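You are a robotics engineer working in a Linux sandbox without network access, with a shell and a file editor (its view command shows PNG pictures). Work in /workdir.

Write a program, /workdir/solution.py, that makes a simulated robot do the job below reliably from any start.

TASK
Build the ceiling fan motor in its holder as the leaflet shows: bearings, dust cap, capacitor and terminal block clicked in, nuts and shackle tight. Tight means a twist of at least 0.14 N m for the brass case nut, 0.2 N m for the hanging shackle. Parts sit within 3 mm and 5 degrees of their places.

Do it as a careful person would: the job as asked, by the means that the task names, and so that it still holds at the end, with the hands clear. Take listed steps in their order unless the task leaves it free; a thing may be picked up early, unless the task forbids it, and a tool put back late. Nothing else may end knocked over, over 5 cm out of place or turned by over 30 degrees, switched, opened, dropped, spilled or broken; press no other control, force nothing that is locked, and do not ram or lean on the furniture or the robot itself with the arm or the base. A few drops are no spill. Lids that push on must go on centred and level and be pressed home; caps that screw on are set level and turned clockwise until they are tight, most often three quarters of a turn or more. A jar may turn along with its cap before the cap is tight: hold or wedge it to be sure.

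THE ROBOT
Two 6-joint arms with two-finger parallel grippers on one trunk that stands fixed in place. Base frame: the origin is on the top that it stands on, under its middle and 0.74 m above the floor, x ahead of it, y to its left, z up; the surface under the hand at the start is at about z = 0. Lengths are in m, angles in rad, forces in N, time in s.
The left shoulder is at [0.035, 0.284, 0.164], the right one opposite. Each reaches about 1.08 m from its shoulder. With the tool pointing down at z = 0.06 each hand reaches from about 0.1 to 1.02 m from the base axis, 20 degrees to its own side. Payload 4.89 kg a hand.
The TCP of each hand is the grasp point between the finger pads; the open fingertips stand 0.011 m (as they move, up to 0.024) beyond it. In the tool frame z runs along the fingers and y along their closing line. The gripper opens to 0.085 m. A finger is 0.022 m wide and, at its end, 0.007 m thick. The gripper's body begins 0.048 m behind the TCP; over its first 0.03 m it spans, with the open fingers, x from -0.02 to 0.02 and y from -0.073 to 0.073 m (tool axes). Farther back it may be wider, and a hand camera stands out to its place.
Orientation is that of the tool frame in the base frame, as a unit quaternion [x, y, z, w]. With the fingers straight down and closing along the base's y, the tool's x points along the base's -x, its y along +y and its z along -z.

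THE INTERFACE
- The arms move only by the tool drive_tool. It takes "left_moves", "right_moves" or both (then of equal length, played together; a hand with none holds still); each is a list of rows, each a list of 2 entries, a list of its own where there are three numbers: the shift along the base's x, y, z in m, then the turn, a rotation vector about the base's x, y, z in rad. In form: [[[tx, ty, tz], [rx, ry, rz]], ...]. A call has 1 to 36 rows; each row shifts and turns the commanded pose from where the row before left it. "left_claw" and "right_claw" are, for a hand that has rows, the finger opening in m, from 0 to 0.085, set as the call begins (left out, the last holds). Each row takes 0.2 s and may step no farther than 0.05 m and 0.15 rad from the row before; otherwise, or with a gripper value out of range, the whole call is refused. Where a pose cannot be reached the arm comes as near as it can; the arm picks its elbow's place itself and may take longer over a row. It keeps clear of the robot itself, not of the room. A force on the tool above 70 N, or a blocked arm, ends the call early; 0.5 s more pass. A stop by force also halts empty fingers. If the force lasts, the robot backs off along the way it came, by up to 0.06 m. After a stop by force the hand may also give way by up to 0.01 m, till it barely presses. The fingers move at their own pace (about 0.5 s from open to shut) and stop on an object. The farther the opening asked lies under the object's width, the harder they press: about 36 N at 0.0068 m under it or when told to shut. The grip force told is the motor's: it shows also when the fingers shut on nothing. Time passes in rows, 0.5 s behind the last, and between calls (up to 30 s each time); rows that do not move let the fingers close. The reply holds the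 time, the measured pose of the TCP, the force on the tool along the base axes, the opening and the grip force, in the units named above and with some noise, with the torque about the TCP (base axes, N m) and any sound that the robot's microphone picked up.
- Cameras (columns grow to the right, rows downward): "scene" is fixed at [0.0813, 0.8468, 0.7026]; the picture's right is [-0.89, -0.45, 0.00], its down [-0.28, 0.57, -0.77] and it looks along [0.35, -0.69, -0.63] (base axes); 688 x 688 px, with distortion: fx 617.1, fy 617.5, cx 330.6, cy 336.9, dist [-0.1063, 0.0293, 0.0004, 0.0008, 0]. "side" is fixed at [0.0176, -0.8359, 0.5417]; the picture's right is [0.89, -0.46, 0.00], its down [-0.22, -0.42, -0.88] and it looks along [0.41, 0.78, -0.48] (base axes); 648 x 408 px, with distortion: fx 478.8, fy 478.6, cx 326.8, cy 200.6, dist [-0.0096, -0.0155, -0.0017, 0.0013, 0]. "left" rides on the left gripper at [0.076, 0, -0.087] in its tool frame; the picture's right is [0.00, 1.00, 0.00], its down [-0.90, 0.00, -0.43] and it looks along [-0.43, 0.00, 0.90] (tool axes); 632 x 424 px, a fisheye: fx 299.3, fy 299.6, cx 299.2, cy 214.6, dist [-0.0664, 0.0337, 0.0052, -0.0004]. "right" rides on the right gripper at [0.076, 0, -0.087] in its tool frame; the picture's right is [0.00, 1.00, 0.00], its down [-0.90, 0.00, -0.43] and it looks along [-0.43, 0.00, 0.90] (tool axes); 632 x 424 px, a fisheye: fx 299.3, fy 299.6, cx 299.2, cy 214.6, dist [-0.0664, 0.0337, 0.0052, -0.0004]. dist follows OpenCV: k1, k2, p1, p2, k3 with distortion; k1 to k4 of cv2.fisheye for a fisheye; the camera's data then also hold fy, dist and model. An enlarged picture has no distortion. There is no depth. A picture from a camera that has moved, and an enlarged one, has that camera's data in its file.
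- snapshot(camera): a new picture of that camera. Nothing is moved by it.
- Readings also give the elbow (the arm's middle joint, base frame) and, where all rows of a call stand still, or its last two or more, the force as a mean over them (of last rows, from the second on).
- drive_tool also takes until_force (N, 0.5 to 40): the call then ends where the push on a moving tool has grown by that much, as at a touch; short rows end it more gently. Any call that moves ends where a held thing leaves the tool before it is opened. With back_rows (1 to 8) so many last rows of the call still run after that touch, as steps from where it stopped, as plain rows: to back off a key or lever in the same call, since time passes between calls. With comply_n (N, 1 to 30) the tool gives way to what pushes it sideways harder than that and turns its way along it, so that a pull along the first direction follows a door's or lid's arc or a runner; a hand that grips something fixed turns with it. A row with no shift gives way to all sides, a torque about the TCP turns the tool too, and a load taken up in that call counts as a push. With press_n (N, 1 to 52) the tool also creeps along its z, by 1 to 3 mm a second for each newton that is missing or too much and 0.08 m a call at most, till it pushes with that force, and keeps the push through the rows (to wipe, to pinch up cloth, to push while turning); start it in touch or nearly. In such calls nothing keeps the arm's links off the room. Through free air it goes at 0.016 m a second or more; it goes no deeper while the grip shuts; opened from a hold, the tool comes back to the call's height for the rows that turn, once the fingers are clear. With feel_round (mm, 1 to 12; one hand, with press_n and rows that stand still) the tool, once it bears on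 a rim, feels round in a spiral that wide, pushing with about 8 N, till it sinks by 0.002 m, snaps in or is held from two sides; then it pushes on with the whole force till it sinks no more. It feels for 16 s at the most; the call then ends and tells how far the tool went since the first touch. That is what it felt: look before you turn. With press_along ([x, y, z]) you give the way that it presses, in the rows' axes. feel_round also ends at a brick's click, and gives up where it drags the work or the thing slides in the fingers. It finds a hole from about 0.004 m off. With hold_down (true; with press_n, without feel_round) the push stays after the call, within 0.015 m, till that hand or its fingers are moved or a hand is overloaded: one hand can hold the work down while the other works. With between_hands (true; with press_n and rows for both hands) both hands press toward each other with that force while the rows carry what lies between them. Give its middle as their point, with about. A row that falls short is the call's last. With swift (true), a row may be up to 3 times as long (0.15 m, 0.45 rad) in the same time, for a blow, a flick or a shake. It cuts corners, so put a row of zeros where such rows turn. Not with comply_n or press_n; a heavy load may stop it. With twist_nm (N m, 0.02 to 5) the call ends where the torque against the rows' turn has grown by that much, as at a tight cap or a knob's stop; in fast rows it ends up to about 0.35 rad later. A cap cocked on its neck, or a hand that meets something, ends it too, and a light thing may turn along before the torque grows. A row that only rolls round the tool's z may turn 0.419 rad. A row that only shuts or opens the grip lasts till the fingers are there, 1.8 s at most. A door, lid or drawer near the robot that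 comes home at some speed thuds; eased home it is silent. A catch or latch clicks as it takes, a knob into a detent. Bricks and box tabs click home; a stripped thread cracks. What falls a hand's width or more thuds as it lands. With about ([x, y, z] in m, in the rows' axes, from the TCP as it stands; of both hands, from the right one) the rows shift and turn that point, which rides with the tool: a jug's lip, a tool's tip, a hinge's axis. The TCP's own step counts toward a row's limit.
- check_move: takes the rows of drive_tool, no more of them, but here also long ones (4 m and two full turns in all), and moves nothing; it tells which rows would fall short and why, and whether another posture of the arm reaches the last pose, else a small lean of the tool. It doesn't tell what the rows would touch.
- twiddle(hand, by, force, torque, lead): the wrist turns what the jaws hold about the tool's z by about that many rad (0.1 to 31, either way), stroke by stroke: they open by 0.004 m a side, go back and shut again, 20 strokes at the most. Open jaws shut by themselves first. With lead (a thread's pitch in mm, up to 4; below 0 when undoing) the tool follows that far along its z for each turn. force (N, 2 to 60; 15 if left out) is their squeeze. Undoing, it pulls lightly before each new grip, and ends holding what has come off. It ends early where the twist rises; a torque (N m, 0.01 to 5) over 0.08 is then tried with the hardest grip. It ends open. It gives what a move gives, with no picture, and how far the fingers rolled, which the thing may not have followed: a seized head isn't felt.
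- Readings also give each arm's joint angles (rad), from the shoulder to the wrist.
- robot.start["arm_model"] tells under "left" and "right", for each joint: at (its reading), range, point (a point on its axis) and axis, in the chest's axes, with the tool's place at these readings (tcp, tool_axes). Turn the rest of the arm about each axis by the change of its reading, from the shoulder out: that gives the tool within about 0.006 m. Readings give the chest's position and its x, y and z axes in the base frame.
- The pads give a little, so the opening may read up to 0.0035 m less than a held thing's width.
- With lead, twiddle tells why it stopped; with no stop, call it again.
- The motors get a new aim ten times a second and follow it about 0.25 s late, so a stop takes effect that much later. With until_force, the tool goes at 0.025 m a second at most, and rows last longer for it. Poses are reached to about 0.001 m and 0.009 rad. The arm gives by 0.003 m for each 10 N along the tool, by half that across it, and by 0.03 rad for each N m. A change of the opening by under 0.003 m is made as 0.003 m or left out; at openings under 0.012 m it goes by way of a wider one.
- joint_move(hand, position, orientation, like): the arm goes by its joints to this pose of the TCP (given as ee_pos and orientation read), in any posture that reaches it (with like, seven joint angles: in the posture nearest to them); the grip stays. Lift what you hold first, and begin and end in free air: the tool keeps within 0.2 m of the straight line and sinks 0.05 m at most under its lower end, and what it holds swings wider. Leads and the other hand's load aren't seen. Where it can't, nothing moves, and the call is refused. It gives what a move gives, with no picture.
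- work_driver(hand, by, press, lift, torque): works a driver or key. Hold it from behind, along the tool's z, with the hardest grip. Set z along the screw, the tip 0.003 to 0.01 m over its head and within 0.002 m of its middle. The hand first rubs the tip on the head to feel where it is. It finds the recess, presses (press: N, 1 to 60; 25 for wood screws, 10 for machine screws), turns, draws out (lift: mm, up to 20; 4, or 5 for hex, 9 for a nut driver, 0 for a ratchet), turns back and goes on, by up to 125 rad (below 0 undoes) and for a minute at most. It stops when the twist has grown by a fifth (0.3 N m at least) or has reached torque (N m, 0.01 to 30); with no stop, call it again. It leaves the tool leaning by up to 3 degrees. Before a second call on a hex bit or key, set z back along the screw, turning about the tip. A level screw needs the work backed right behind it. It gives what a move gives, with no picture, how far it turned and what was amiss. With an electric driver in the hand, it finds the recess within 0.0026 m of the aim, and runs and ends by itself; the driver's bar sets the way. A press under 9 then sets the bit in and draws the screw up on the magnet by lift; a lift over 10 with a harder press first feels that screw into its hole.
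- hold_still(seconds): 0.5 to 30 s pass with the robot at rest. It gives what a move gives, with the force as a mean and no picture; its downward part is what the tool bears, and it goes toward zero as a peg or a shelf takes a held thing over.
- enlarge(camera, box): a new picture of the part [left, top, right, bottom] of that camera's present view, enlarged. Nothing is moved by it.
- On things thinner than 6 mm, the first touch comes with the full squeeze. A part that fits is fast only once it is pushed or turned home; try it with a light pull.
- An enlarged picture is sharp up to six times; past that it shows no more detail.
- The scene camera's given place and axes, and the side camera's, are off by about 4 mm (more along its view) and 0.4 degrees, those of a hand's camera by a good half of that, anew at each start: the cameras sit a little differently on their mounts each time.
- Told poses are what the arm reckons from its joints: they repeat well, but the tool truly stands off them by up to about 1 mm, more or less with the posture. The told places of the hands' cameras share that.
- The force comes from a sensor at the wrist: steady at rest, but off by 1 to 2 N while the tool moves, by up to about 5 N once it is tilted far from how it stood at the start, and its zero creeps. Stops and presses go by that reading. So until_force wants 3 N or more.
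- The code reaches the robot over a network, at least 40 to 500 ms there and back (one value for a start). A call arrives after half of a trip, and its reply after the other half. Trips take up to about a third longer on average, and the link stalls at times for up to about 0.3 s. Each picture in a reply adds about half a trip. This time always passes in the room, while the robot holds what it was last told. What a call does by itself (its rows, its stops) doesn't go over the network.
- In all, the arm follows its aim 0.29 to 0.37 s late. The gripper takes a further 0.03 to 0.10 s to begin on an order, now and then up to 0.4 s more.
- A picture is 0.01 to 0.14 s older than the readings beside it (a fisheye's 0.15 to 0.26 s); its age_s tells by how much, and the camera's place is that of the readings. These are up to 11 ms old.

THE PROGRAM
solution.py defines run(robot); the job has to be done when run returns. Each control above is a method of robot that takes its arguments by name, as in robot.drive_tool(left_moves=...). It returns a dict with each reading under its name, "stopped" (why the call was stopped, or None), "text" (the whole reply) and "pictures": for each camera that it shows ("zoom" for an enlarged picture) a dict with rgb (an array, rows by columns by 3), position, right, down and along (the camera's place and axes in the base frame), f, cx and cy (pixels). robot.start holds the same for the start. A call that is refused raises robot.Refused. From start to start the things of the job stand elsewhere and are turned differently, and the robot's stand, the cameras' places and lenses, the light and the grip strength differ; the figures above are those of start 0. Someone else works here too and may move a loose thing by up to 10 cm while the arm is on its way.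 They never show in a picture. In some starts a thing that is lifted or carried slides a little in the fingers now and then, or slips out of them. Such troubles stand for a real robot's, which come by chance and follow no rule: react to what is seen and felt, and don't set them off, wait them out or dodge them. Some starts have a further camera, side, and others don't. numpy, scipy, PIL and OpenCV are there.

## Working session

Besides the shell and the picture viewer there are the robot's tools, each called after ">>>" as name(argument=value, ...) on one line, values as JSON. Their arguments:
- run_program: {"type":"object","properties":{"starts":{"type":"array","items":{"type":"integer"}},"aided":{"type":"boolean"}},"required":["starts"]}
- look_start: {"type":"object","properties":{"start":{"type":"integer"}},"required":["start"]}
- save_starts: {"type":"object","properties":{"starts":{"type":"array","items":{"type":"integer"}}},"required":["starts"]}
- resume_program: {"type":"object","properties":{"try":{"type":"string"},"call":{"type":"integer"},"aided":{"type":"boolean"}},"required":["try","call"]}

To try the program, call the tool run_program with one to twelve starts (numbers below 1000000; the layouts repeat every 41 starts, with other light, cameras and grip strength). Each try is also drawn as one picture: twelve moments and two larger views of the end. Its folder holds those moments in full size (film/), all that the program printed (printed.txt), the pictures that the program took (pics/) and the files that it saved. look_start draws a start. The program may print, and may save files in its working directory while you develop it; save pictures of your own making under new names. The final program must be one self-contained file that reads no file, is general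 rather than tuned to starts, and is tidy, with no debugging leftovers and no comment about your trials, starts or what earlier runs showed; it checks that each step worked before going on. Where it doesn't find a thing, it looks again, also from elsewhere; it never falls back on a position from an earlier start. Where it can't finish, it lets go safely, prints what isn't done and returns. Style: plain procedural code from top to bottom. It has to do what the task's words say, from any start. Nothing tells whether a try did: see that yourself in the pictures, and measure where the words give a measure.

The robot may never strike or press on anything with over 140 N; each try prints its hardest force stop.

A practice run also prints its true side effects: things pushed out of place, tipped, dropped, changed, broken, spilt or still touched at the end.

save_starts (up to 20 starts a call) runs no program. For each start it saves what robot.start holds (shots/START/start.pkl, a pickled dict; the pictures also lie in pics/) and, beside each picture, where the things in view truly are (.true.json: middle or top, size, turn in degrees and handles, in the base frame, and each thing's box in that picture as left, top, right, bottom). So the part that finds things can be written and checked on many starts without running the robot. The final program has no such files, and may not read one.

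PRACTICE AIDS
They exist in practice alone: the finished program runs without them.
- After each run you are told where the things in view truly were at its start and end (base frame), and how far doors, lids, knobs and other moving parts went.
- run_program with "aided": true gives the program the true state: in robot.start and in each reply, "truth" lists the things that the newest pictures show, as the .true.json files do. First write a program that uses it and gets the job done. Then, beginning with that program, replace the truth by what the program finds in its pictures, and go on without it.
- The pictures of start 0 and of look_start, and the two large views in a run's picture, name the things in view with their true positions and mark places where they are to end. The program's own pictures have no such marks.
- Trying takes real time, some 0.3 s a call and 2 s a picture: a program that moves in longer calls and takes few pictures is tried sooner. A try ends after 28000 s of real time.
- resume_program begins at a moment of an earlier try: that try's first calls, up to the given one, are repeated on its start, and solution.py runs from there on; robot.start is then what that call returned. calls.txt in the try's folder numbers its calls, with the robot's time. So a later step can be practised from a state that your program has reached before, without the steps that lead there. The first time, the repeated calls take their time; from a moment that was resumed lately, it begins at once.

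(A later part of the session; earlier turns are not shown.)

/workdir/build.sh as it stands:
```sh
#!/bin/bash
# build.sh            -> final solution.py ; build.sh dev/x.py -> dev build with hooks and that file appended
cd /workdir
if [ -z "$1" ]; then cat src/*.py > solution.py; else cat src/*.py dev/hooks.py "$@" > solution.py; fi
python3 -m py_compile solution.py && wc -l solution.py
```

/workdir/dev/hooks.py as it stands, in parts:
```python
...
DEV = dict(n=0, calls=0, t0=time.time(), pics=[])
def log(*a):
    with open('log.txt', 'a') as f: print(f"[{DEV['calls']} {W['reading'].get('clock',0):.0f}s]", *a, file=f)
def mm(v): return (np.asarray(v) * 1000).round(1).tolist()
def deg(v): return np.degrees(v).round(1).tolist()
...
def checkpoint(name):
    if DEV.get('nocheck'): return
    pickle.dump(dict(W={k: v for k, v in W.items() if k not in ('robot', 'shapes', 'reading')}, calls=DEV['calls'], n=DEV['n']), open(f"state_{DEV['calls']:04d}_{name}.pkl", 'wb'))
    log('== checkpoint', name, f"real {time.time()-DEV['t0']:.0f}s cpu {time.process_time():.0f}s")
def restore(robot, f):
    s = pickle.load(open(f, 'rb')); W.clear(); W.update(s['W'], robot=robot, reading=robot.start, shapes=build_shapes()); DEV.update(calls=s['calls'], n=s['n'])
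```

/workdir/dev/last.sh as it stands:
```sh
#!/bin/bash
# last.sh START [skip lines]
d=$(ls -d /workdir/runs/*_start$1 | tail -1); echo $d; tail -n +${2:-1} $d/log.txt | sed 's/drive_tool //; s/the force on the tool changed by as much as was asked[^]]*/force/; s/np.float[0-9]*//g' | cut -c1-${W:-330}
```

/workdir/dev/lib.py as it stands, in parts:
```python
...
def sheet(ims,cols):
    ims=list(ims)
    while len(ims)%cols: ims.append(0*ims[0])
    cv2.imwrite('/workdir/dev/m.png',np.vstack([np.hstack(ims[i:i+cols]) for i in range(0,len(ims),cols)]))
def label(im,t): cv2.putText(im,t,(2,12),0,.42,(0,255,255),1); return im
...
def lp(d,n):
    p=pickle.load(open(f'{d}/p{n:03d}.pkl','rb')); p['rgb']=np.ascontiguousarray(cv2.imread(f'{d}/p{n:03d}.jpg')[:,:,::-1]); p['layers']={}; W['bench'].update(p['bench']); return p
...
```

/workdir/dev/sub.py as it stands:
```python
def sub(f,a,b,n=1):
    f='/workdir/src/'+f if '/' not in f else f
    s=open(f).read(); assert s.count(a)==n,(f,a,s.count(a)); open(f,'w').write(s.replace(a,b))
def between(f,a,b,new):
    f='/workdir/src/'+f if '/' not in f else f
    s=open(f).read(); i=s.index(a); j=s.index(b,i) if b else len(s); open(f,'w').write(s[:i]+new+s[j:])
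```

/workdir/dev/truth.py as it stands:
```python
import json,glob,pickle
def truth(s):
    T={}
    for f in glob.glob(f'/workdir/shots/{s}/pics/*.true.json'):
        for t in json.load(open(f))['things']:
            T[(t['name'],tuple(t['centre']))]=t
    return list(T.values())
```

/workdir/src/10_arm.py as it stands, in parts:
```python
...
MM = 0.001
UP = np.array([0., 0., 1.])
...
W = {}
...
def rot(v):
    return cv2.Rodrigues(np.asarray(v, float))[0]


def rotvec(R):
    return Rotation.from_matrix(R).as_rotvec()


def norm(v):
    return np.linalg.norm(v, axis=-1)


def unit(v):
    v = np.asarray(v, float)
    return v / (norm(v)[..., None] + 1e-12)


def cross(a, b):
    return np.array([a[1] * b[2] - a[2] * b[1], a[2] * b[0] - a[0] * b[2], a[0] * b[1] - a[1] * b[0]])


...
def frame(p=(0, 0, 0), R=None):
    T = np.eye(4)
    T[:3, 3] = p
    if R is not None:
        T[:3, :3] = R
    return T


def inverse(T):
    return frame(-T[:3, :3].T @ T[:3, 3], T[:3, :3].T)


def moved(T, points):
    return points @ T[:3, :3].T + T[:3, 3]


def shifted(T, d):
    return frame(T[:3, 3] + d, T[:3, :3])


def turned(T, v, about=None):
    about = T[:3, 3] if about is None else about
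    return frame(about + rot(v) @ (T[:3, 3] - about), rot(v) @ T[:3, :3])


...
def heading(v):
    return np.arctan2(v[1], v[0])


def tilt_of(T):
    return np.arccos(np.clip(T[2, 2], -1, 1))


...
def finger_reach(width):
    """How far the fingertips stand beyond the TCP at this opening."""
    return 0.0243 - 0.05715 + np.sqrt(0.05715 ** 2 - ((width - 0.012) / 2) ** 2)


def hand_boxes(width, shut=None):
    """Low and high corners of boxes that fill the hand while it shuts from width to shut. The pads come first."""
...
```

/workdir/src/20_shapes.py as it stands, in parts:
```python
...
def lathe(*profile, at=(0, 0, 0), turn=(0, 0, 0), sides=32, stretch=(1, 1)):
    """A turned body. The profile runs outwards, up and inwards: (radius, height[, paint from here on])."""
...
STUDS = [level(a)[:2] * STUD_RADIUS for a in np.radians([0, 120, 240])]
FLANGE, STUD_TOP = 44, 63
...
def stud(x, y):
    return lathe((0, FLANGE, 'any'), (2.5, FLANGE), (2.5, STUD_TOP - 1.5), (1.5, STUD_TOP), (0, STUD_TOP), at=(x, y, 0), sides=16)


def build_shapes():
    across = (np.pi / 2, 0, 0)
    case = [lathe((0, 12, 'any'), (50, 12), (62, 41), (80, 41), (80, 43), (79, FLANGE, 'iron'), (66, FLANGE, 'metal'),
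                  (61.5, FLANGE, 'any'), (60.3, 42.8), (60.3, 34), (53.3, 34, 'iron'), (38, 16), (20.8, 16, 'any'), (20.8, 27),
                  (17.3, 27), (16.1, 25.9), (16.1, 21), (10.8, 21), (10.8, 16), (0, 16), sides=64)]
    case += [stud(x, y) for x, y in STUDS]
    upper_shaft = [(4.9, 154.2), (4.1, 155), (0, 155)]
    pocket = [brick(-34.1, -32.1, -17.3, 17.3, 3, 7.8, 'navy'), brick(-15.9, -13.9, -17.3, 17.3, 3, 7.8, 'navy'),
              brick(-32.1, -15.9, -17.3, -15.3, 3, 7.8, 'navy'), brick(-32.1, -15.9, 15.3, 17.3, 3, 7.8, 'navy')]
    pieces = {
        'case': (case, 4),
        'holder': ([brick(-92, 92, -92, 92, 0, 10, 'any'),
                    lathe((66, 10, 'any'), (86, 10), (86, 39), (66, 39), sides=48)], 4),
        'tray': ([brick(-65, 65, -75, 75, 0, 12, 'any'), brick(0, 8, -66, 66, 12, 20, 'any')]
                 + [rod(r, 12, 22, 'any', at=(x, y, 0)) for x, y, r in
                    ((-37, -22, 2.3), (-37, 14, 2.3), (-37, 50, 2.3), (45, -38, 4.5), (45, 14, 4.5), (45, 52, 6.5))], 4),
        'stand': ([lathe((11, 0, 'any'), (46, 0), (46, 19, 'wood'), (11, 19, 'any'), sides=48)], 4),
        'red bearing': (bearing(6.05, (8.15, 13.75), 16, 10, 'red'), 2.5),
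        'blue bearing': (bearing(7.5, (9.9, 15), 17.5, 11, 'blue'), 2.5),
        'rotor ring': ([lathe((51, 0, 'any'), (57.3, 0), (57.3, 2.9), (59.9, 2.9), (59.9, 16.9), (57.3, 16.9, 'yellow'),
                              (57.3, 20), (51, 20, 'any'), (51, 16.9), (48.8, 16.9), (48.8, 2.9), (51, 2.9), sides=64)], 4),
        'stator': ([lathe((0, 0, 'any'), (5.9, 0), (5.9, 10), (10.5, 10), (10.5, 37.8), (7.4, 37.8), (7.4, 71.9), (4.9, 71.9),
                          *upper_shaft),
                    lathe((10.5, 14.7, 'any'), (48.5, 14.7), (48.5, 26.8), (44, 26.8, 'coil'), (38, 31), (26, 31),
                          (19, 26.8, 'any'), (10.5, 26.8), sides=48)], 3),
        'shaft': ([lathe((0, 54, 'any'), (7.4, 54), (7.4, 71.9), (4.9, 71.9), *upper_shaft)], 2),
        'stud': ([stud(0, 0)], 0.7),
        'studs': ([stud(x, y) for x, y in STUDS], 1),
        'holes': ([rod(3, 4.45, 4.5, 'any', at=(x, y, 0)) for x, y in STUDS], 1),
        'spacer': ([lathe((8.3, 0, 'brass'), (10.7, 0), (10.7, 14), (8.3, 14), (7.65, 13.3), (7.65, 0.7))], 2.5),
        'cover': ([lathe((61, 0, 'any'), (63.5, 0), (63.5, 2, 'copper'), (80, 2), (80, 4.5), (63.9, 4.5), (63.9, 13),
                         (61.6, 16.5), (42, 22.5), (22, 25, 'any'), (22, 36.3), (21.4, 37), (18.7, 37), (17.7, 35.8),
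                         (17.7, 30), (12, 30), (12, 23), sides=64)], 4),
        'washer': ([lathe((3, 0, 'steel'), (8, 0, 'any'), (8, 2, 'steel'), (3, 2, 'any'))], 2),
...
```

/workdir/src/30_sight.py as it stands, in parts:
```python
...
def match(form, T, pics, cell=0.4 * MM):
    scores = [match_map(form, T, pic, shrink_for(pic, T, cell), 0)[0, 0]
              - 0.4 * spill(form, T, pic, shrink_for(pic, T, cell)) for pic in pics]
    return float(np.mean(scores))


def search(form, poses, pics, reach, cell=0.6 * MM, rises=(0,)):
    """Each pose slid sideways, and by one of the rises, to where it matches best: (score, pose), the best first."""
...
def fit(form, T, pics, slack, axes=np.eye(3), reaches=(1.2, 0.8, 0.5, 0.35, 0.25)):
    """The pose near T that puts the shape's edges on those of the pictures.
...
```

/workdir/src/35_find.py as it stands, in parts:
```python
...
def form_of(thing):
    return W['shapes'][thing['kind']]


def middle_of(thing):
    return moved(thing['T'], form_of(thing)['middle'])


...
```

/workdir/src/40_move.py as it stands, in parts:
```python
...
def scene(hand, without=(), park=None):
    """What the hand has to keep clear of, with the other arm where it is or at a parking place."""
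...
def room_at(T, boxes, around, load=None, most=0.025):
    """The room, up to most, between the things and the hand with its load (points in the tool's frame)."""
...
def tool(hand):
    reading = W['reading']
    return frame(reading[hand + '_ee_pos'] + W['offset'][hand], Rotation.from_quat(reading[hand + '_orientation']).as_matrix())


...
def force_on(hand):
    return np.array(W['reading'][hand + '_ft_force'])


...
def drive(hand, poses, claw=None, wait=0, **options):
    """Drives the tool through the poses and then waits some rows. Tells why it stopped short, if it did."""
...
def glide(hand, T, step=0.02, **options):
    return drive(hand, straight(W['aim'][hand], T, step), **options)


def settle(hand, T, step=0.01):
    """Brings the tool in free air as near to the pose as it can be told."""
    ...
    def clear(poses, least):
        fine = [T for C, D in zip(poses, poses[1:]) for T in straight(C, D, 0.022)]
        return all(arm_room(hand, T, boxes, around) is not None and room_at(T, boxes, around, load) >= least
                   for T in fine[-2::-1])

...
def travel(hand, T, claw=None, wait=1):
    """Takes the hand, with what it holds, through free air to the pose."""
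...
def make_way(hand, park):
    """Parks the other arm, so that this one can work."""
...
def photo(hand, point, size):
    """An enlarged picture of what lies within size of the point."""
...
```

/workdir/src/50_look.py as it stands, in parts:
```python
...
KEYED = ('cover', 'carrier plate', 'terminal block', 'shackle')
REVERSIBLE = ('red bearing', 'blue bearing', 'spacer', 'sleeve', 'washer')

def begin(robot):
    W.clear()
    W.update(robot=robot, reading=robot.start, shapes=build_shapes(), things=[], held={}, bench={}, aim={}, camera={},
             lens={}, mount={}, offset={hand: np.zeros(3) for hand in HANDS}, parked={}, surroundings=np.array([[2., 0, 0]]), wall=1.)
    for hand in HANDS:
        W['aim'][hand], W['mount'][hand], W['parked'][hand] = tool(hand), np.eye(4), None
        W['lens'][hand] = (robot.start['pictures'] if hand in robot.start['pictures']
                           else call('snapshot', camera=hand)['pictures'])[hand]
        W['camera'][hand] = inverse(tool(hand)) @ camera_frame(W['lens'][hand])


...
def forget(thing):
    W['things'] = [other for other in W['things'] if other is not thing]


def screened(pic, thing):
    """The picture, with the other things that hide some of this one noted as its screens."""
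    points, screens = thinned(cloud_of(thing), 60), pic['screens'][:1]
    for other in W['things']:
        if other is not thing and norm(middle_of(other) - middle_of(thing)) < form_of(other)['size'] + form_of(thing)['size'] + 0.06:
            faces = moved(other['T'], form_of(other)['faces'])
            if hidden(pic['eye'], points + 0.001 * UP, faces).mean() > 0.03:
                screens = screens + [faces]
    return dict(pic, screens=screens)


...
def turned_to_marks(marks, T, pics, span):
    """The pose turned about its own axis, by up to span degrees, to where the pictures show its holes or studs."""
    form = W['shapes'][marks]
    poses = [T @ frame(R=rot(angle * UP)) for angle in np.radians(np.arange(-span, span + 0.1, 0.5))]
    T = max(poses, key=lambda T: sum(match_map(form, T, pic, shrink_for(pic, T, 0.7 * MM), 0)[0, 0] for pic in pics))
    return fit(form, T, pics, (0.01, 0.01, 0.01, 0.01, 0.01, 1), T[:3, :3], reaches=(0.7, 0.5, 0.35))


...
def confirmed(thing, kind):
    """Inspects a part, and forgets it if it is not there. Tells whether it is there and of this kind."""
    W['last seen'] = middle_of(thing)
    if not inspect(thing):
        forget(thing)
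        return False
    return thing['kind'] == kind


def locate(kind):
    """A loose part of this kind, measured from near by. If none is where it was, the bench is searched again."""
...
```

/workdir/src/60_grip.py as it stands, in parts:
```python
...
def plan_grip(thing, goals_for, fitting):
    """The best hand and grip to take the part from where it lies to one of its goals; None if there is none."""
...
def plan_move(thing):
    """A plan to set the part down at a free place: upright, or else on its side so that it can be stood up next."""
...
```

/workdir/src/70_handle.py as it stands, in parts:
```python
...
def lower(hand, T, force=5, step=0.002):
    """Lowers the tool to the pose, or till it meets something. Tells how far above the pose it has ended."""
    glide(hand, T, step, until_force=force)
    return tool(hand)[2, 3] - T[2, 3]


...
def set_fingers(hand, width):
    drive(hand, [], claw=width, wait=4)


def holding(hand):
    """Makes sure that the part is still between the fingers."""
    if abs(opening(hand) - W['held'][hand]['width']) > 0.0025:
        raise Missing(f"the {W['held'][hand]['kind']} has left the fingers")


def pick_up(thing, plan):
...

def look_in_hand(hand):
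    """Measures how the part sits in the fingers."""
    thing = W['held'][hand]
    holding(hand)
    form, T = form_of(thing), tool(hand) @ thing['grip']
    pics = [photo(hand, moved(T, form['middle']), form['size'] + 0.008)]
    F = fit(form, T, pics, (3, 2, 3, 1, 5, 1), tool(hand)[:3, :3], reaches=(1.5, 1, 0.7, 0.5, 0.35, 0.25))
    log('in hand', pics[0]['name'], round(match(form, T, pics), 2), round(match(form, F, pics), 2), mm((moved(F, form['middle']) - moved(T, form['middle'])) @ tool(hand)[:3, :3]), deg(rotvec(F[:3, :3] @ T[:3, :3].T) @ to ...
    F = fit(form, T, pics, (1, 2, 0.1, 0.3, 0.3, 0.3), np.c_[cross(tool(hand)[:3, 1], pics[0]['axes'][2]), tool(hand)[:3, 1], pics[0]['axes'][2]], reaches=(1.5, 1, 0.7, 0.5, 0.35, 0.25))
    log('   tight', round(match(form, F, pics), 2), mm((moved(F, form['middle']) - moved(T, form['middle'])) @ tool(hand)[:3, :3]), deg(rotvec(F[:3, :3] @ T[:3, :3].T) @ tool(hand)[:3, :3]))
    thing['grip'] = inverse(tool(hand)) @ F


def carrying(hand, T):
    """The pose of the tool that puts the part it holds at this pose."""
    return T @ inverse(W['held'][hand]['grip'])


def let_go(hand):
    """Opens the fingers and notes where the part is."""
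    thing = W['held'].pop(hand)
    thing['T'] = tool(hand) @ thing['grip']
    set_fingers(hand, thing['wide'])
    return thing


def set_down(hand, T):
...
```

View /workdir/dev/m.png

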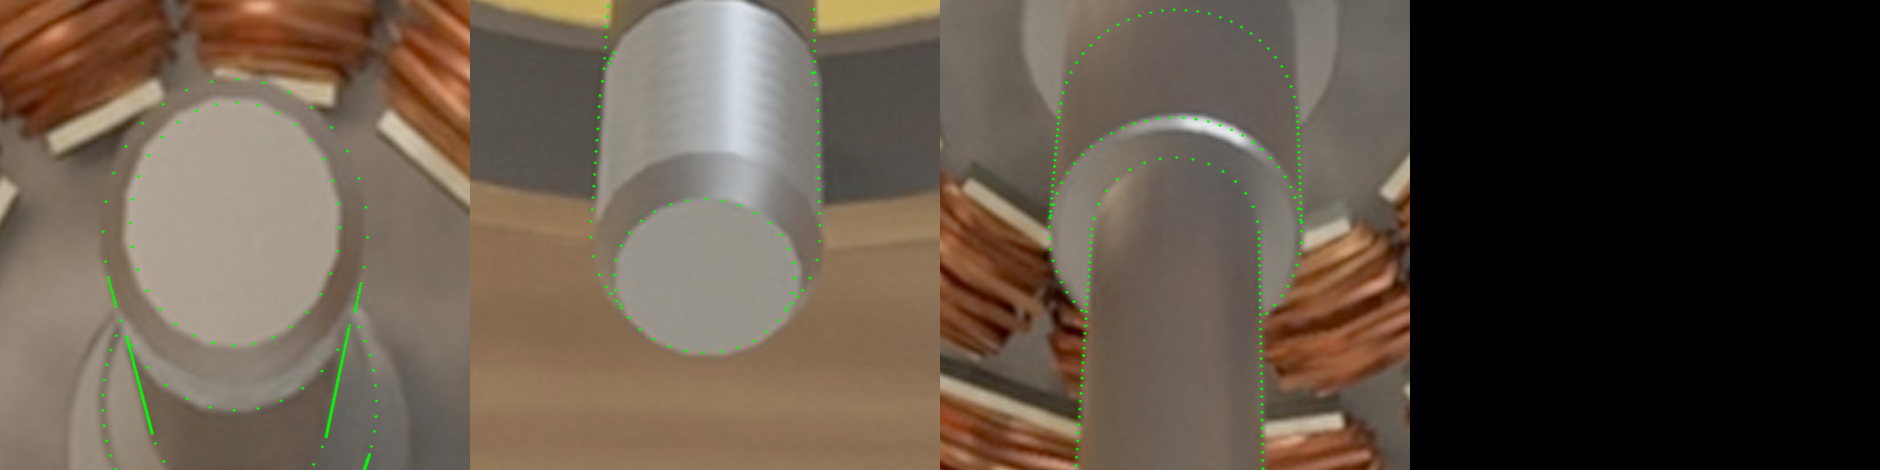

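```bash
cd /workdir && python3 - <<'E'
exec(open('dev/sub.py').read())
sub('20_shapes.py',"    upper_shaft = [(4.9, 154.2), (4.1, 155), (0, 155)]\n","    upper_shaft = [(7.4, 72), (4.9, 72), (4.9, 139.5, 'grey'), (5, 152.5, 'any'), (4, 155.5), (0, 155.5)]\n")
sub('20_shapes.py',"""(7.4, 37.8), (7.4, 71.9), (4.9, 71.9),
                          *upper_shaft),""","""(7.4, 37.8), *upper_shaft),""")
sub('20_shapes.py',"[lathe((0, 54, 'any'), (7.4, 54), (7.4, 71.9), (4.9, 71.9), *upper_shaft)], 2)","[lathe((0, 52, 'any'), (7.4, 52), *upper_shaft, at=(0, 0, 22))], 1.5)")
sub('20_shapes.py',"(2.5, STUD_TOP - 1.5), (1.5, STUD_TOP), (0, STUD_TOP)","(2.5, STUD_TOP - 1.5), (2, STUD_TOP), (0, STUD_TOP)")
sub('50_look.py',"""        if other is not thing and norm(middle_of(other) - middle_of(thing)) < form_of(other)['size'] + form_of(thing)['size'] + 0.06:
""","""        near = norm(middle_of(other) - middle_of(thing)) < form_of(other)['size'] + form_of(thing)['size'] + 0.06
        if near and other is not thing and other['kind'] != PIECE_OF.get(thing['kind']):
""")
sub('50_look.py',"REVERSIBLE = ","PIECE_OF = {'shaft': 'stator', 'stud': 'case'}\nREVERSIBLE = ")
sub('50_look.py',"parked={}, surroundings","parked={}, last_seen=np.zeros(3),\n             surroundings")
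sub('50_look.py',"W['last seen']","W['last_seen']",2)
between('70_handle.py',"def look_in_hand","def carrying",'''def look_in_hand(hand):
    """Measures how the part sits in the fingers, also where it has slid or turned in them."""
    thing = W['held'][hand]
    holding(hand)
    form, T, closing = form_of(thing), tool(hand) @ thing['grip'], tool(hand)[:3, 1]
    middle = moved(T, form['middle'])
    pics = [photo(hand, middle, form['size'] + 0.012)]
    ray = unit(tool(hand)[:3, 3] - pics[0]['eye'])
    axes = np.c_[unit(cross(closing, ray)), closing, unit(ray - closing * (ray @ closing))]
    large, reaches = form['size'] > 0.04, (1.5, 1, 0.7, 0.5, 0.35, 0.25)
    F = fit(form, T, pics, (1, 2, 0.3 if large else 0.03, 0.3, 0.5 if large else 0.1, 0.3), axes, reaches)
    poses = [shifted(turned(T, angle * closing, tool(hand)[:3, 3]), -drop * UP)
             for angle in np.radians(np.arange(-30, 31, 3)) for drop in (-0.003, 0, 0.003, 0.006, 0.01)]
    slid = max((fit(form, S, pics, (2, 2, 1 if large else 0.2, 1, 3, 1), axes, reaches)
                for _, S in search(form, poses, pics, 0.003, 0.5 * MM)[:3]), key=lambda S: match(form, S, pics))
    for name, S in (('in hand', F), ('  slid', slid)):
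        log(name, pics[0]['name'], round(match(form, T, pics), 2), round(match(form, S, pics), 2), mm((moved(S, form['middle']) - middle) @ tool(hand)[:3, :3]), deg(rotvec(S[:3, :3] @ T[:3, :3].T) @ tool(hand)[:3, :3]))
    if match(form, slid, pics) > match(form, F, pics) + 0.08:
        F = slid
    if thing['kind'] == 'cover':
        F = turned_to_marks('holes', F, pics, 5)
    thing['grip'] = inverse(tool(hand)) @ F


''')
E
cat > src/80_fit.py <<'E'


# ---------------------------------------------------------------- fitting a part

# Of each part: what it goes onto and, as heights of its foot over that thing's origin in mm, from where it is
# lowered, where it may catch on the way, how low the hand must be able to take it, and where it is home.
FITS = {'red bearing': ('case', 31, [27], 23.5, 21),
        'rotor ring': ('case', 48, [44, 41], 37.5, 34),
        'stator': ('case', 43, [39, 31], 23, 22),
        'spacer': ('shaft', 181, [177, 94], 60, 59.8),
        'cover': ('case', 181, [61, 51], 42, 42),
        'washer': ('stud', 66, [63], 52, 46.5),
        'nut': ('stud', 66, [63], 52, 48.5),
        'blue bearing': ('shaft', 181, [177, 94, 79], 76, 72),
        'dust cap': ('shaft', 181, [167, 84, 79], 74, 73),
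        'carrier plate': ('shaft', 181, [177], 94, 94),
        'terminal block': ('carrier plate', 12, [8], 4, 3),
        'capacitor': ('carrier plate', 14, [10], 4, 3),
        'sleeve': ('shaft', 181, [177], 122, 121.8),
        'canopy': ('shaft', 181, [139, 123, 97], 95, 94.8),
        'shackle': ('shaft', 181, [177], 163, 162.8)}
POCKETS = {'terminal block': (-24, 0), 'capacitor': (25, 0)}


def fitted(kind):
    return [thing for thing in W['things'] if thing['kind'] == kind and not thing.get('loose')]


def target_for(kind):
    """What the next part of this kind goes onto, as it is known so far."""
    name = FITS[kind][0]
    if name == 'stud':
        return dict(kind=name, T=W['case']['T'] @ frame(np.r_[STUDS[len(fitted(kind))], 0] * MM))
    return dict(kind=name, T=W['case']['T']) if name == 'shaft' else fitted(name)[0]


def seat(kind, target, height, yaw=0.):
    """The part's pose on its target with its foot at this height in mm."""
    return target['T'] @ frame(np.r_[POCKETS.get(kind, (0, 0)), height] * MM, rot(yaw * UP))


def yaws_for(kind):
    return np.radians(np.arange(0, 360, {'cover': 120, 'terminal block': 180}.get(kind, 15)))


def lookouts(hand, T):
    """Two poses side by side, straight above the given one, where the open hand has room."""
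    boxes, around = hand_boxes(0.085), scene(hand)
    for height in np.arange(0.02, 0.2, 0.01):
        poses = [shifted(T, height * UP + side * T[:3, 1]) for side in (-0.016, 0, 0.016)]
        if all(room_at(P, boxes, around) > 0.012 for P in poses):
            break
    return poses


def sight(hand, poses, thing, rises):
    """Measures a thing in the holder from these poses of the tool. Tells how well it matches."""
    form, pics = form_of(thing), []
    for T in poses[::2]:
        travel(hand, T, claw=0.085)
        pics.append(screened(photo(hand, middle_of(thing), form['size'] + 0.008), thing))
    T = search(form, [thing['T']], pics, 0.004, 0.4 * MM, np.array(rises) * MM)[0][1]
    tilt = 0.1 if thing['kind'] in ('case', 'stud') else 1
    T = fit(form, T, pics, (1, 1, 1, tilt, tilt, 2), reaches=(0.8, 0.6, 0.45, 0.35, 0.25, 0.2))
    if thing['kind'] == 'case':
        T = turned_to_marks('studs', T, pics, 8)
    log('sight', thing['kind'], pics[0]['name'], round(match(form, T, pics), 2), mm(moved(T, form['middle']) - middle_of(thing)), deg(rotvec(T[:3, :3] @ thing['T'][:3, :3].T)))
    thing['T'] = T
    return match(form, T, pics)


def foot_height(hand, target):
    return moved(inverse(target['T']), (tool(hand) @ W['held'][hand]['grip'])[:3, 3])[2] / MM


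def slide_on(hand, kind, target, yaw, force=5):
    """Lowers the held part on its way home till it meets something, slowly where it may catch. Tells its height."""
    _, _, catches, lowest, home = FITS[kind]
    heights = [foot_height(hand, target)]
    while heights[-1] > home - 2:
        heights.append(heights[-1] - (1 if any(-2 < heights[-1] - z < 6 for z in catches + [lowest, home]) else 3.5))
    if len(heights) > 1:
        drive(hand, [carrying(hand, seat(kind, target, z, yaw)) for z in heights[1:]], until_force=force)
    return foot_height(hand, target)


def insert(hand, kind, target, yaw):
    """Brings the held part over its target and lowers it as far as it goes easily."""
    _, start, _, lowest, _ = FITS[kind]
    travel(hand, carrying(hand, seat(kind, target, start + 20, yaw)), wait=2)
    look_in_hand(hand)
    above = carrying(hand, seat(kind, target, start, yaw))
    glide(hand, above, 0.004, until_force=6, wait=1)
    settle(hand, above)
    checkpoint(kind.split()[0] + '_above')
    height = slide_on(hand, kind, target, yaw)
    log('slid to', round(height, 1), force_on(hand))
    return height
E
cat > dev/common.py <<'E'
PARTS = ['red bearing', 'rotor ring', 'stator', 'spacer', 'cover'] + ['washer'] * 3 + ['nut'] * 3 + ['blue bearing', 'dust cap', 'carrier plate', 'terminal block', 'capacitor', 'sleeve', 'canopy', 'shackle']
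def at(z, xy=(0, 0)): return W['case']['T'] @ frame(np.r_[xy, z] * MM)
def fetch(kind):
    for i in range(6):
      try:
        thing = locate(kind); thing['chosen'] = 2
        log('located', kind, DEV['n'] - 1, round(thing['score'], 2), mm(middle_of(thing)), deg(tilt_of(thing['T'])))
        target = target_for(kind)
        goals = [(0, seat(kind, target, FITS[kind][3], yaw)) for yaw in yaws_for(kind)]
        plan = plan_grip(thing, lambda h, g: goals, True)
        fitting = plan is not None
        plan = plan or plan_move(thing); hand = plan['hand']
        log('plan', fitting, [plan[k] for k in ('hand', 'park', 'lean')], round(plan['cost'], 2), mm(plan['goal'][:3, 3]))
        if fitting:
            yaw = heading((inverse(target['T']) @ plan['goal'])[:3, 0])
            make_way(hand, plan['park'])
            sight(hand, lookouts(hand, seat(kind, target, FITS[kind][1], yaw) @ plan['G']), target, (-1, 0, 1))
        pick_up(thing, plan)
        if fitting:
            DEV['fit'] = W['fit'] = hand, thing, target, yaw
            return W['fit']
        set_down(plan['hand'], plan['goal'])
      except Missing as e:
        log('MISSING', e); W['last_seen'] = middle_of(thing); forget(thing); W['held'].clear()
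def press_top(hand, centre, width, force):
    R = W['aim'][hand][:3, :3]
    tip = np.array([-0.011 * np.sign(R[2, 0]) * (abs(R[2, 0]) > 0.08), 0, finger_reach(width)])
    T = frame(centre - R @ tip, R)
    glide(hand, shifted(T, 0.005 * UP), 0.005)
    set_fingers(hand, width)
    log('press touch', mm(lower(hand, shifted(T, -0.006 * UP), 4, 0.001) - 0.006))
    drive(hand, [], wait=10, press_n=force, press_along=[0, 0, -1]); log('pressed', mm(tool(hand)[:3, 3] - T[:3, 3]))
def done(hand, thing, target, yaw):
    kind = thing['kind']
    thing.update(T=seat(kind, target, FITS[kind][4], yaw), loose=False)
    poses = lookouts(hand, W['aim'][hand])
    glide(hand, poses[1], 0.012)
    sight(hand, poses, thing, np.arange(-2, 9))
    checkpoint(kind.split()[0])
E
cat > dev/e9.py <<'E'
def run(robot):
    try:
        restore(robot, '/workdir/runs/016_start0/state_0165_spacer.pkl'); W['last_seen'] = np.zeros(3)
        for kind in ['cover', 'washer', 'washer', 'washer']:
            hand, thing, target, yaw = fetch(kind)
            insert(hand, kind, target, yaw)
            let_go(hand); done(hand, thing, target, yaw)
        hand, thing, target, yaw = fetch('nut')
        insert(hand, 'nut', target, yaw); checkpoint('nut_touch')
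        photo(hand, middle_of(target), 0.03)
    except Exception:
        log(traceback.format_exc())
E
./build.sh dev/common.py dev/e9.py
```

```text
1762 solution.py
```

>>> resume_program(try="runs/016_start0", call=165)

```text
start 0: the program ran to its end; ended at 713 s after 122 calls; force stops 0; side effects: none; picture: runs/018_start0/film.png
truly, at the start (base frame, m): bright rotor ring middle [0.621, 0.421, 0.01], turned 5.0 degrees; rewound stator middle [0.441, -0.148, 0.082], turned -69.0 degrees; brass spacer middle [0.227, -0.244, 0.007], turned -83.0 degrees; small copper-brown cover middle [0.44, 0.23, 0.019], turned -90.0 degrees; case washer middle [0.438, -0.259, 0.021], turned -90.0 degrees; case washer middle [0.438, -0.305, 0.021], turned -90.0 degrees; case washer middle [0.438, -0.351, 0.021], turned -90.0 degrees; blue carrier plate middle [0.204, 0.397, 0.014], turned -13.0 degrees; black rubber sleeve middle [0.301, -0.342, 0.014], turned -51.0 degrees; copper-brown canopy middle [0.176, 0.147, 0.034], turned 104.0 degrees; red-sealed bearing middle [0.184, -0.294, 0.005], turned 33.0 degrees; brass case nut middle [0.214, 0.016, 0.01], turned 49.0 degrees; brass case nut middle [0.238, -0.057, 0.01], turned 30.0 degrees; brass case nut middle [0.23, -0.382, 0.01], turned 114.0 degrees; blue-sealed bearing middle [0.261, -0.148, 0.006], turned -2.0 degrees; steel dust cap middle [0.548, -0.386, 0.006], turned 168.0 degrees
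truly, at the end (base frame, m): bright rotor ring middle [0.366, 0.03, 0.044], turned -103.0 degrees; rewound stator middle [0.366, 0.03, 0.099], turned 18.0 degrees; brass spacer middle [0.366, 0.03, 0.067], turned -171.0 degrees; small copper-brown cover middle [0.366, 0.03, 0.063], turned -90.0 degrees; case washer middle [0.439, 0.03, 0.05], turned -164.0 degrees; case washer middle [0.471, -0.304, 0.013], turned -72.0 degrees; case washer middle [0.329, 0.093, 0.061], turned 107.0 degrees; blue carrier plate middle [0.204, 0.397, 0.014], turned -13.0 degrees; black rubber sleeve middle [0.301, -0.342, 0.014], turned -51.0 degrees; copper-brown canopy middle [0.176, 0.147, 0.034], turned 104.0 degrees; brass case nut middle [0.214, 0.016, 0.01], turned 49.0 degrees; brass case nut middle [0.238, -0.057, 0.01], turned 30.0 degrees; brass case nut middle [0.23, -0.382, 0.01], turned 114.0 degrees; blue-sealed bearing middle [0.261, -0.148, 0.006], turned -2.0 degrees; steel dust cap middle [0.548, -0.386, 0.006], turned 168.0 degrees; white can capacitor middle [0.239, 0.27, 0.013], turned 159.0 degrees
```

```bash
cd /workdir && W=230 dev/last.sh 0
```

```text
/workdir/runs/018_start0
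[170 452s] located cover 41 0.78 [440.6, 230.8, 18.5] 0.0
[170 452s] plan True ['left', 0, 40] 0.96 [365.6, 30.4, 42.0]
[174 461s] sight case p043 0.77 [1.4, 1.0, -0.5] [0.0, -0.0, -0.0]
[176 465s] hover cover p045 0.75 0.76 search [0.0, 0.5, 0.0] fit [-0.3, 0.4, -0.1] [0.1, 0.1, 0.0]
[182 476s] gripped [0.5, 0.9, 1.0] width 44.1 44.0 35.4 [-0.9 -0.9  0.8]
[185 483s] in hand p046 0.59 0.73 [-0.3, 0.9, 0.0] [0.2, -0.1, 0.1]
[185 483s]   slid p046 0.59 0.73 [-0.3, 0.9, -0.1] [0.2, -0.1, 0.2]
[187 488s] == checkpoint cover_above real 168s cpu 3s
[189 498s]    {'until_force': 5} -> ["stopped in row 5 (left hand): force] [369.3, 24.2, 112.0] F [-0.6, -0.8, -2.8] M [0.07, -0.08, 0.0] w 0.0441
[189 498s] slid to 62.4 [-0.6 -0.8 -2.8]
[195 505s] sight cover p047 0.7 [-0.8, -0.2, 1.5] [0.6, -0.2, 0.1]
[195 505s] == checkpoint cover real 190s cpu 3s
[200 517s] located washer 49 0.89 [438.1, -258.3, 21.0] 0.0
[200 517s] plan True ['right', 0, 0] 2.67 [440.1, 31.3, 51.5]
[204 528s] sight stud p051 0.66 [0.3, -1.7, 1.8] [-0.0, -0.0, -0.3]
[207 540s] hover washer p053 0.82 0.84 search [0.0, 0.0, 0.0] fit [0.1, -0.2, -0.1] [0.1, -0.0, 0.0]
[213 551s] gripped [0.6, 0.8, -0.6] width 16.0 16.0 35.5 [-0.2  0.5  0.5]
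[217 564s] in hand p054 0.34 0.78 [-1.3, -0.5, -1.1] [-0.0, -0.0, -0.0]
[217 564s]   slid p054 0.34 0.82 [-8.0, -0.4, 6.9] [0.0, -23.6, 0.0]
[220 570s] == checkpoint washer_above real 256s cpu 4s
[221 572s]    {'until_force': 5} -> ["stopped in row 7 (right hand): force] [444.1, 29.2, 84.3] F [-0.5, 0.2, -0.2] M [-0.01, -0.09, -0.01] w 0.0156
[221 572s] slid to 61.7 [-0.5  0.2 -0.2]
[227 580s] sight washer p055 0.7 [-1.7, 0.3, 0.6] [-0.0, 0.1, -0.0]
[227 580s] == checkpoint washer real 268s cpu 4s
[231 586s] located washer 57 0.87 [437.7, -304.6, 21.0] 0.0
[231 586s] plan True ['right', 0, 0] 2.67 [330.6, 94.6, 51.5]
[236 602s] sight stud p059 0.6 [-0.1, -1.3, 0.6] [-0.0, 0.0, 0.0]
[238 609s] hover washer p061 0.89 0.88 search [0.0, 0.0, 0.0] fit [0.1, -0.1, -0.1] [0.1, 0.0, -0.0]
[245 621s] gripped [-0.4, 0.3, 0.3] width 0.0 16.0 28.9 [0.  0.2 0.5]
[247 625s] MISSING the fingers missed the washer
[251 630s] located washer 62 0.91 [437.8, -350.5, 20.6] 4.0
[251 630s] plan True ['right', 0, 0] 2.61 [330.6, 94.6, 51.5]
[255 638s] sight stud p064 0.6 [-0.2, -1.2, 0.7] [-0.0, 0.0, 0.0]
[258 651s] hover washer p066 0.85 0.83 search [-0.5, 0.5, 0.0] fit [-0.4, 0.6, -0.1] [-0.1, 0.1, -0.1]
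[265 663s] gripped [1.0, 0.3, -0.5] width 16.0 16.0 35.6 [-0.6  0.4  0.3]
[269 677s] in hand p067 0.52 0.69 [0.5, -0.3, 0.4] [-0.0, 0.0, -0.0]
[269 677s]   slid p067 0.52 0.73 [-3.3, 0.0, 5.9] [-0.6, -2.3, -0.0]
[272 683s] == checkpoint washer_above real 374s cpu 7s
[273 686s]    {'until_force': 5} -> ["stopped in row 8 (right hand): force] [328.0, 95.4, 84.5] F [-0.5, 0.3, 0.0] M [-0.03, -0.09, 0.0] w 0.016
[273 686s] slid to 60.8 [-0.5  0.3  0. ]
[279 693s] sight washer p068 0.73 [0.7, -1.8, 9.2] [-0.2, -0.1, 0.0]
[279 693s] == checkpoint washer real 385s cpu 7s
[283 707s] found again washer 0.85 [470.4, -303.2, 12.7]
[287 713s] located washer 71 0.85 [470.6, -303.5, 13.0] 0.0
[287 713s] Traceback (most recent call last):
  File "solution.py", line 1755, in run
    hand, thing, target, yaw = fetch(kind)
                               ~~~~~^^^^^^
  File "solution.py", line 1723, in fetch
    plan = plan or plan_move(thing); hand = plan['hand']
                                            ~~~~^^^^^^^^
TypeError: 'NoneType' object is not subscriptable
```

```bash
cd /workdir && python3 - <<'E'
exec(open('dev/lib.py').read())
d='runs/018_start0'
ims=[label(np.ascontiguousarray(lp(d,n)['rgb'][:,:,::-1]),str(n)) for n in (51,53,54,55,61,66,67,68,71)]
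sheet(ims,3)
E
sed -n '230,250p' runs/018_start0/calls.txt | cut -c1-250; ls runs/018_start0/film
```

```text
230 586.2 s drive_tool
231 586.6 s enlarge
232 595.4 s drive_tool
233 599.6 s drive_tool
234 600.0 s enlarge
235 601.8 s drive_tool
236 602.2 s enlarge
237 608.6 s drive_tool
238 609.0 s enlarge
239 610.7 s drive_tool
240 612.1 s drive_tool
241 614.2 s drive_tool
242 616.2 s drive_tool
243 617.6 s drive_tool
244 619.0 s drive_tool
245 621.0 s drive_tool
246 623.0 s drive_tool
247 624.6 s drive_tool
248 627.1 s drive_tool
249 627.5 s enlarge
250 629.7 s drive_tool
00_348s.png
01_373s.png
02_393s.png
03_459s.png
04_483s.png
05_511s.png
06_540s.png
07_569s.png
08_600s.png
09_674s.png
10_710s.png
11_713s.png
```

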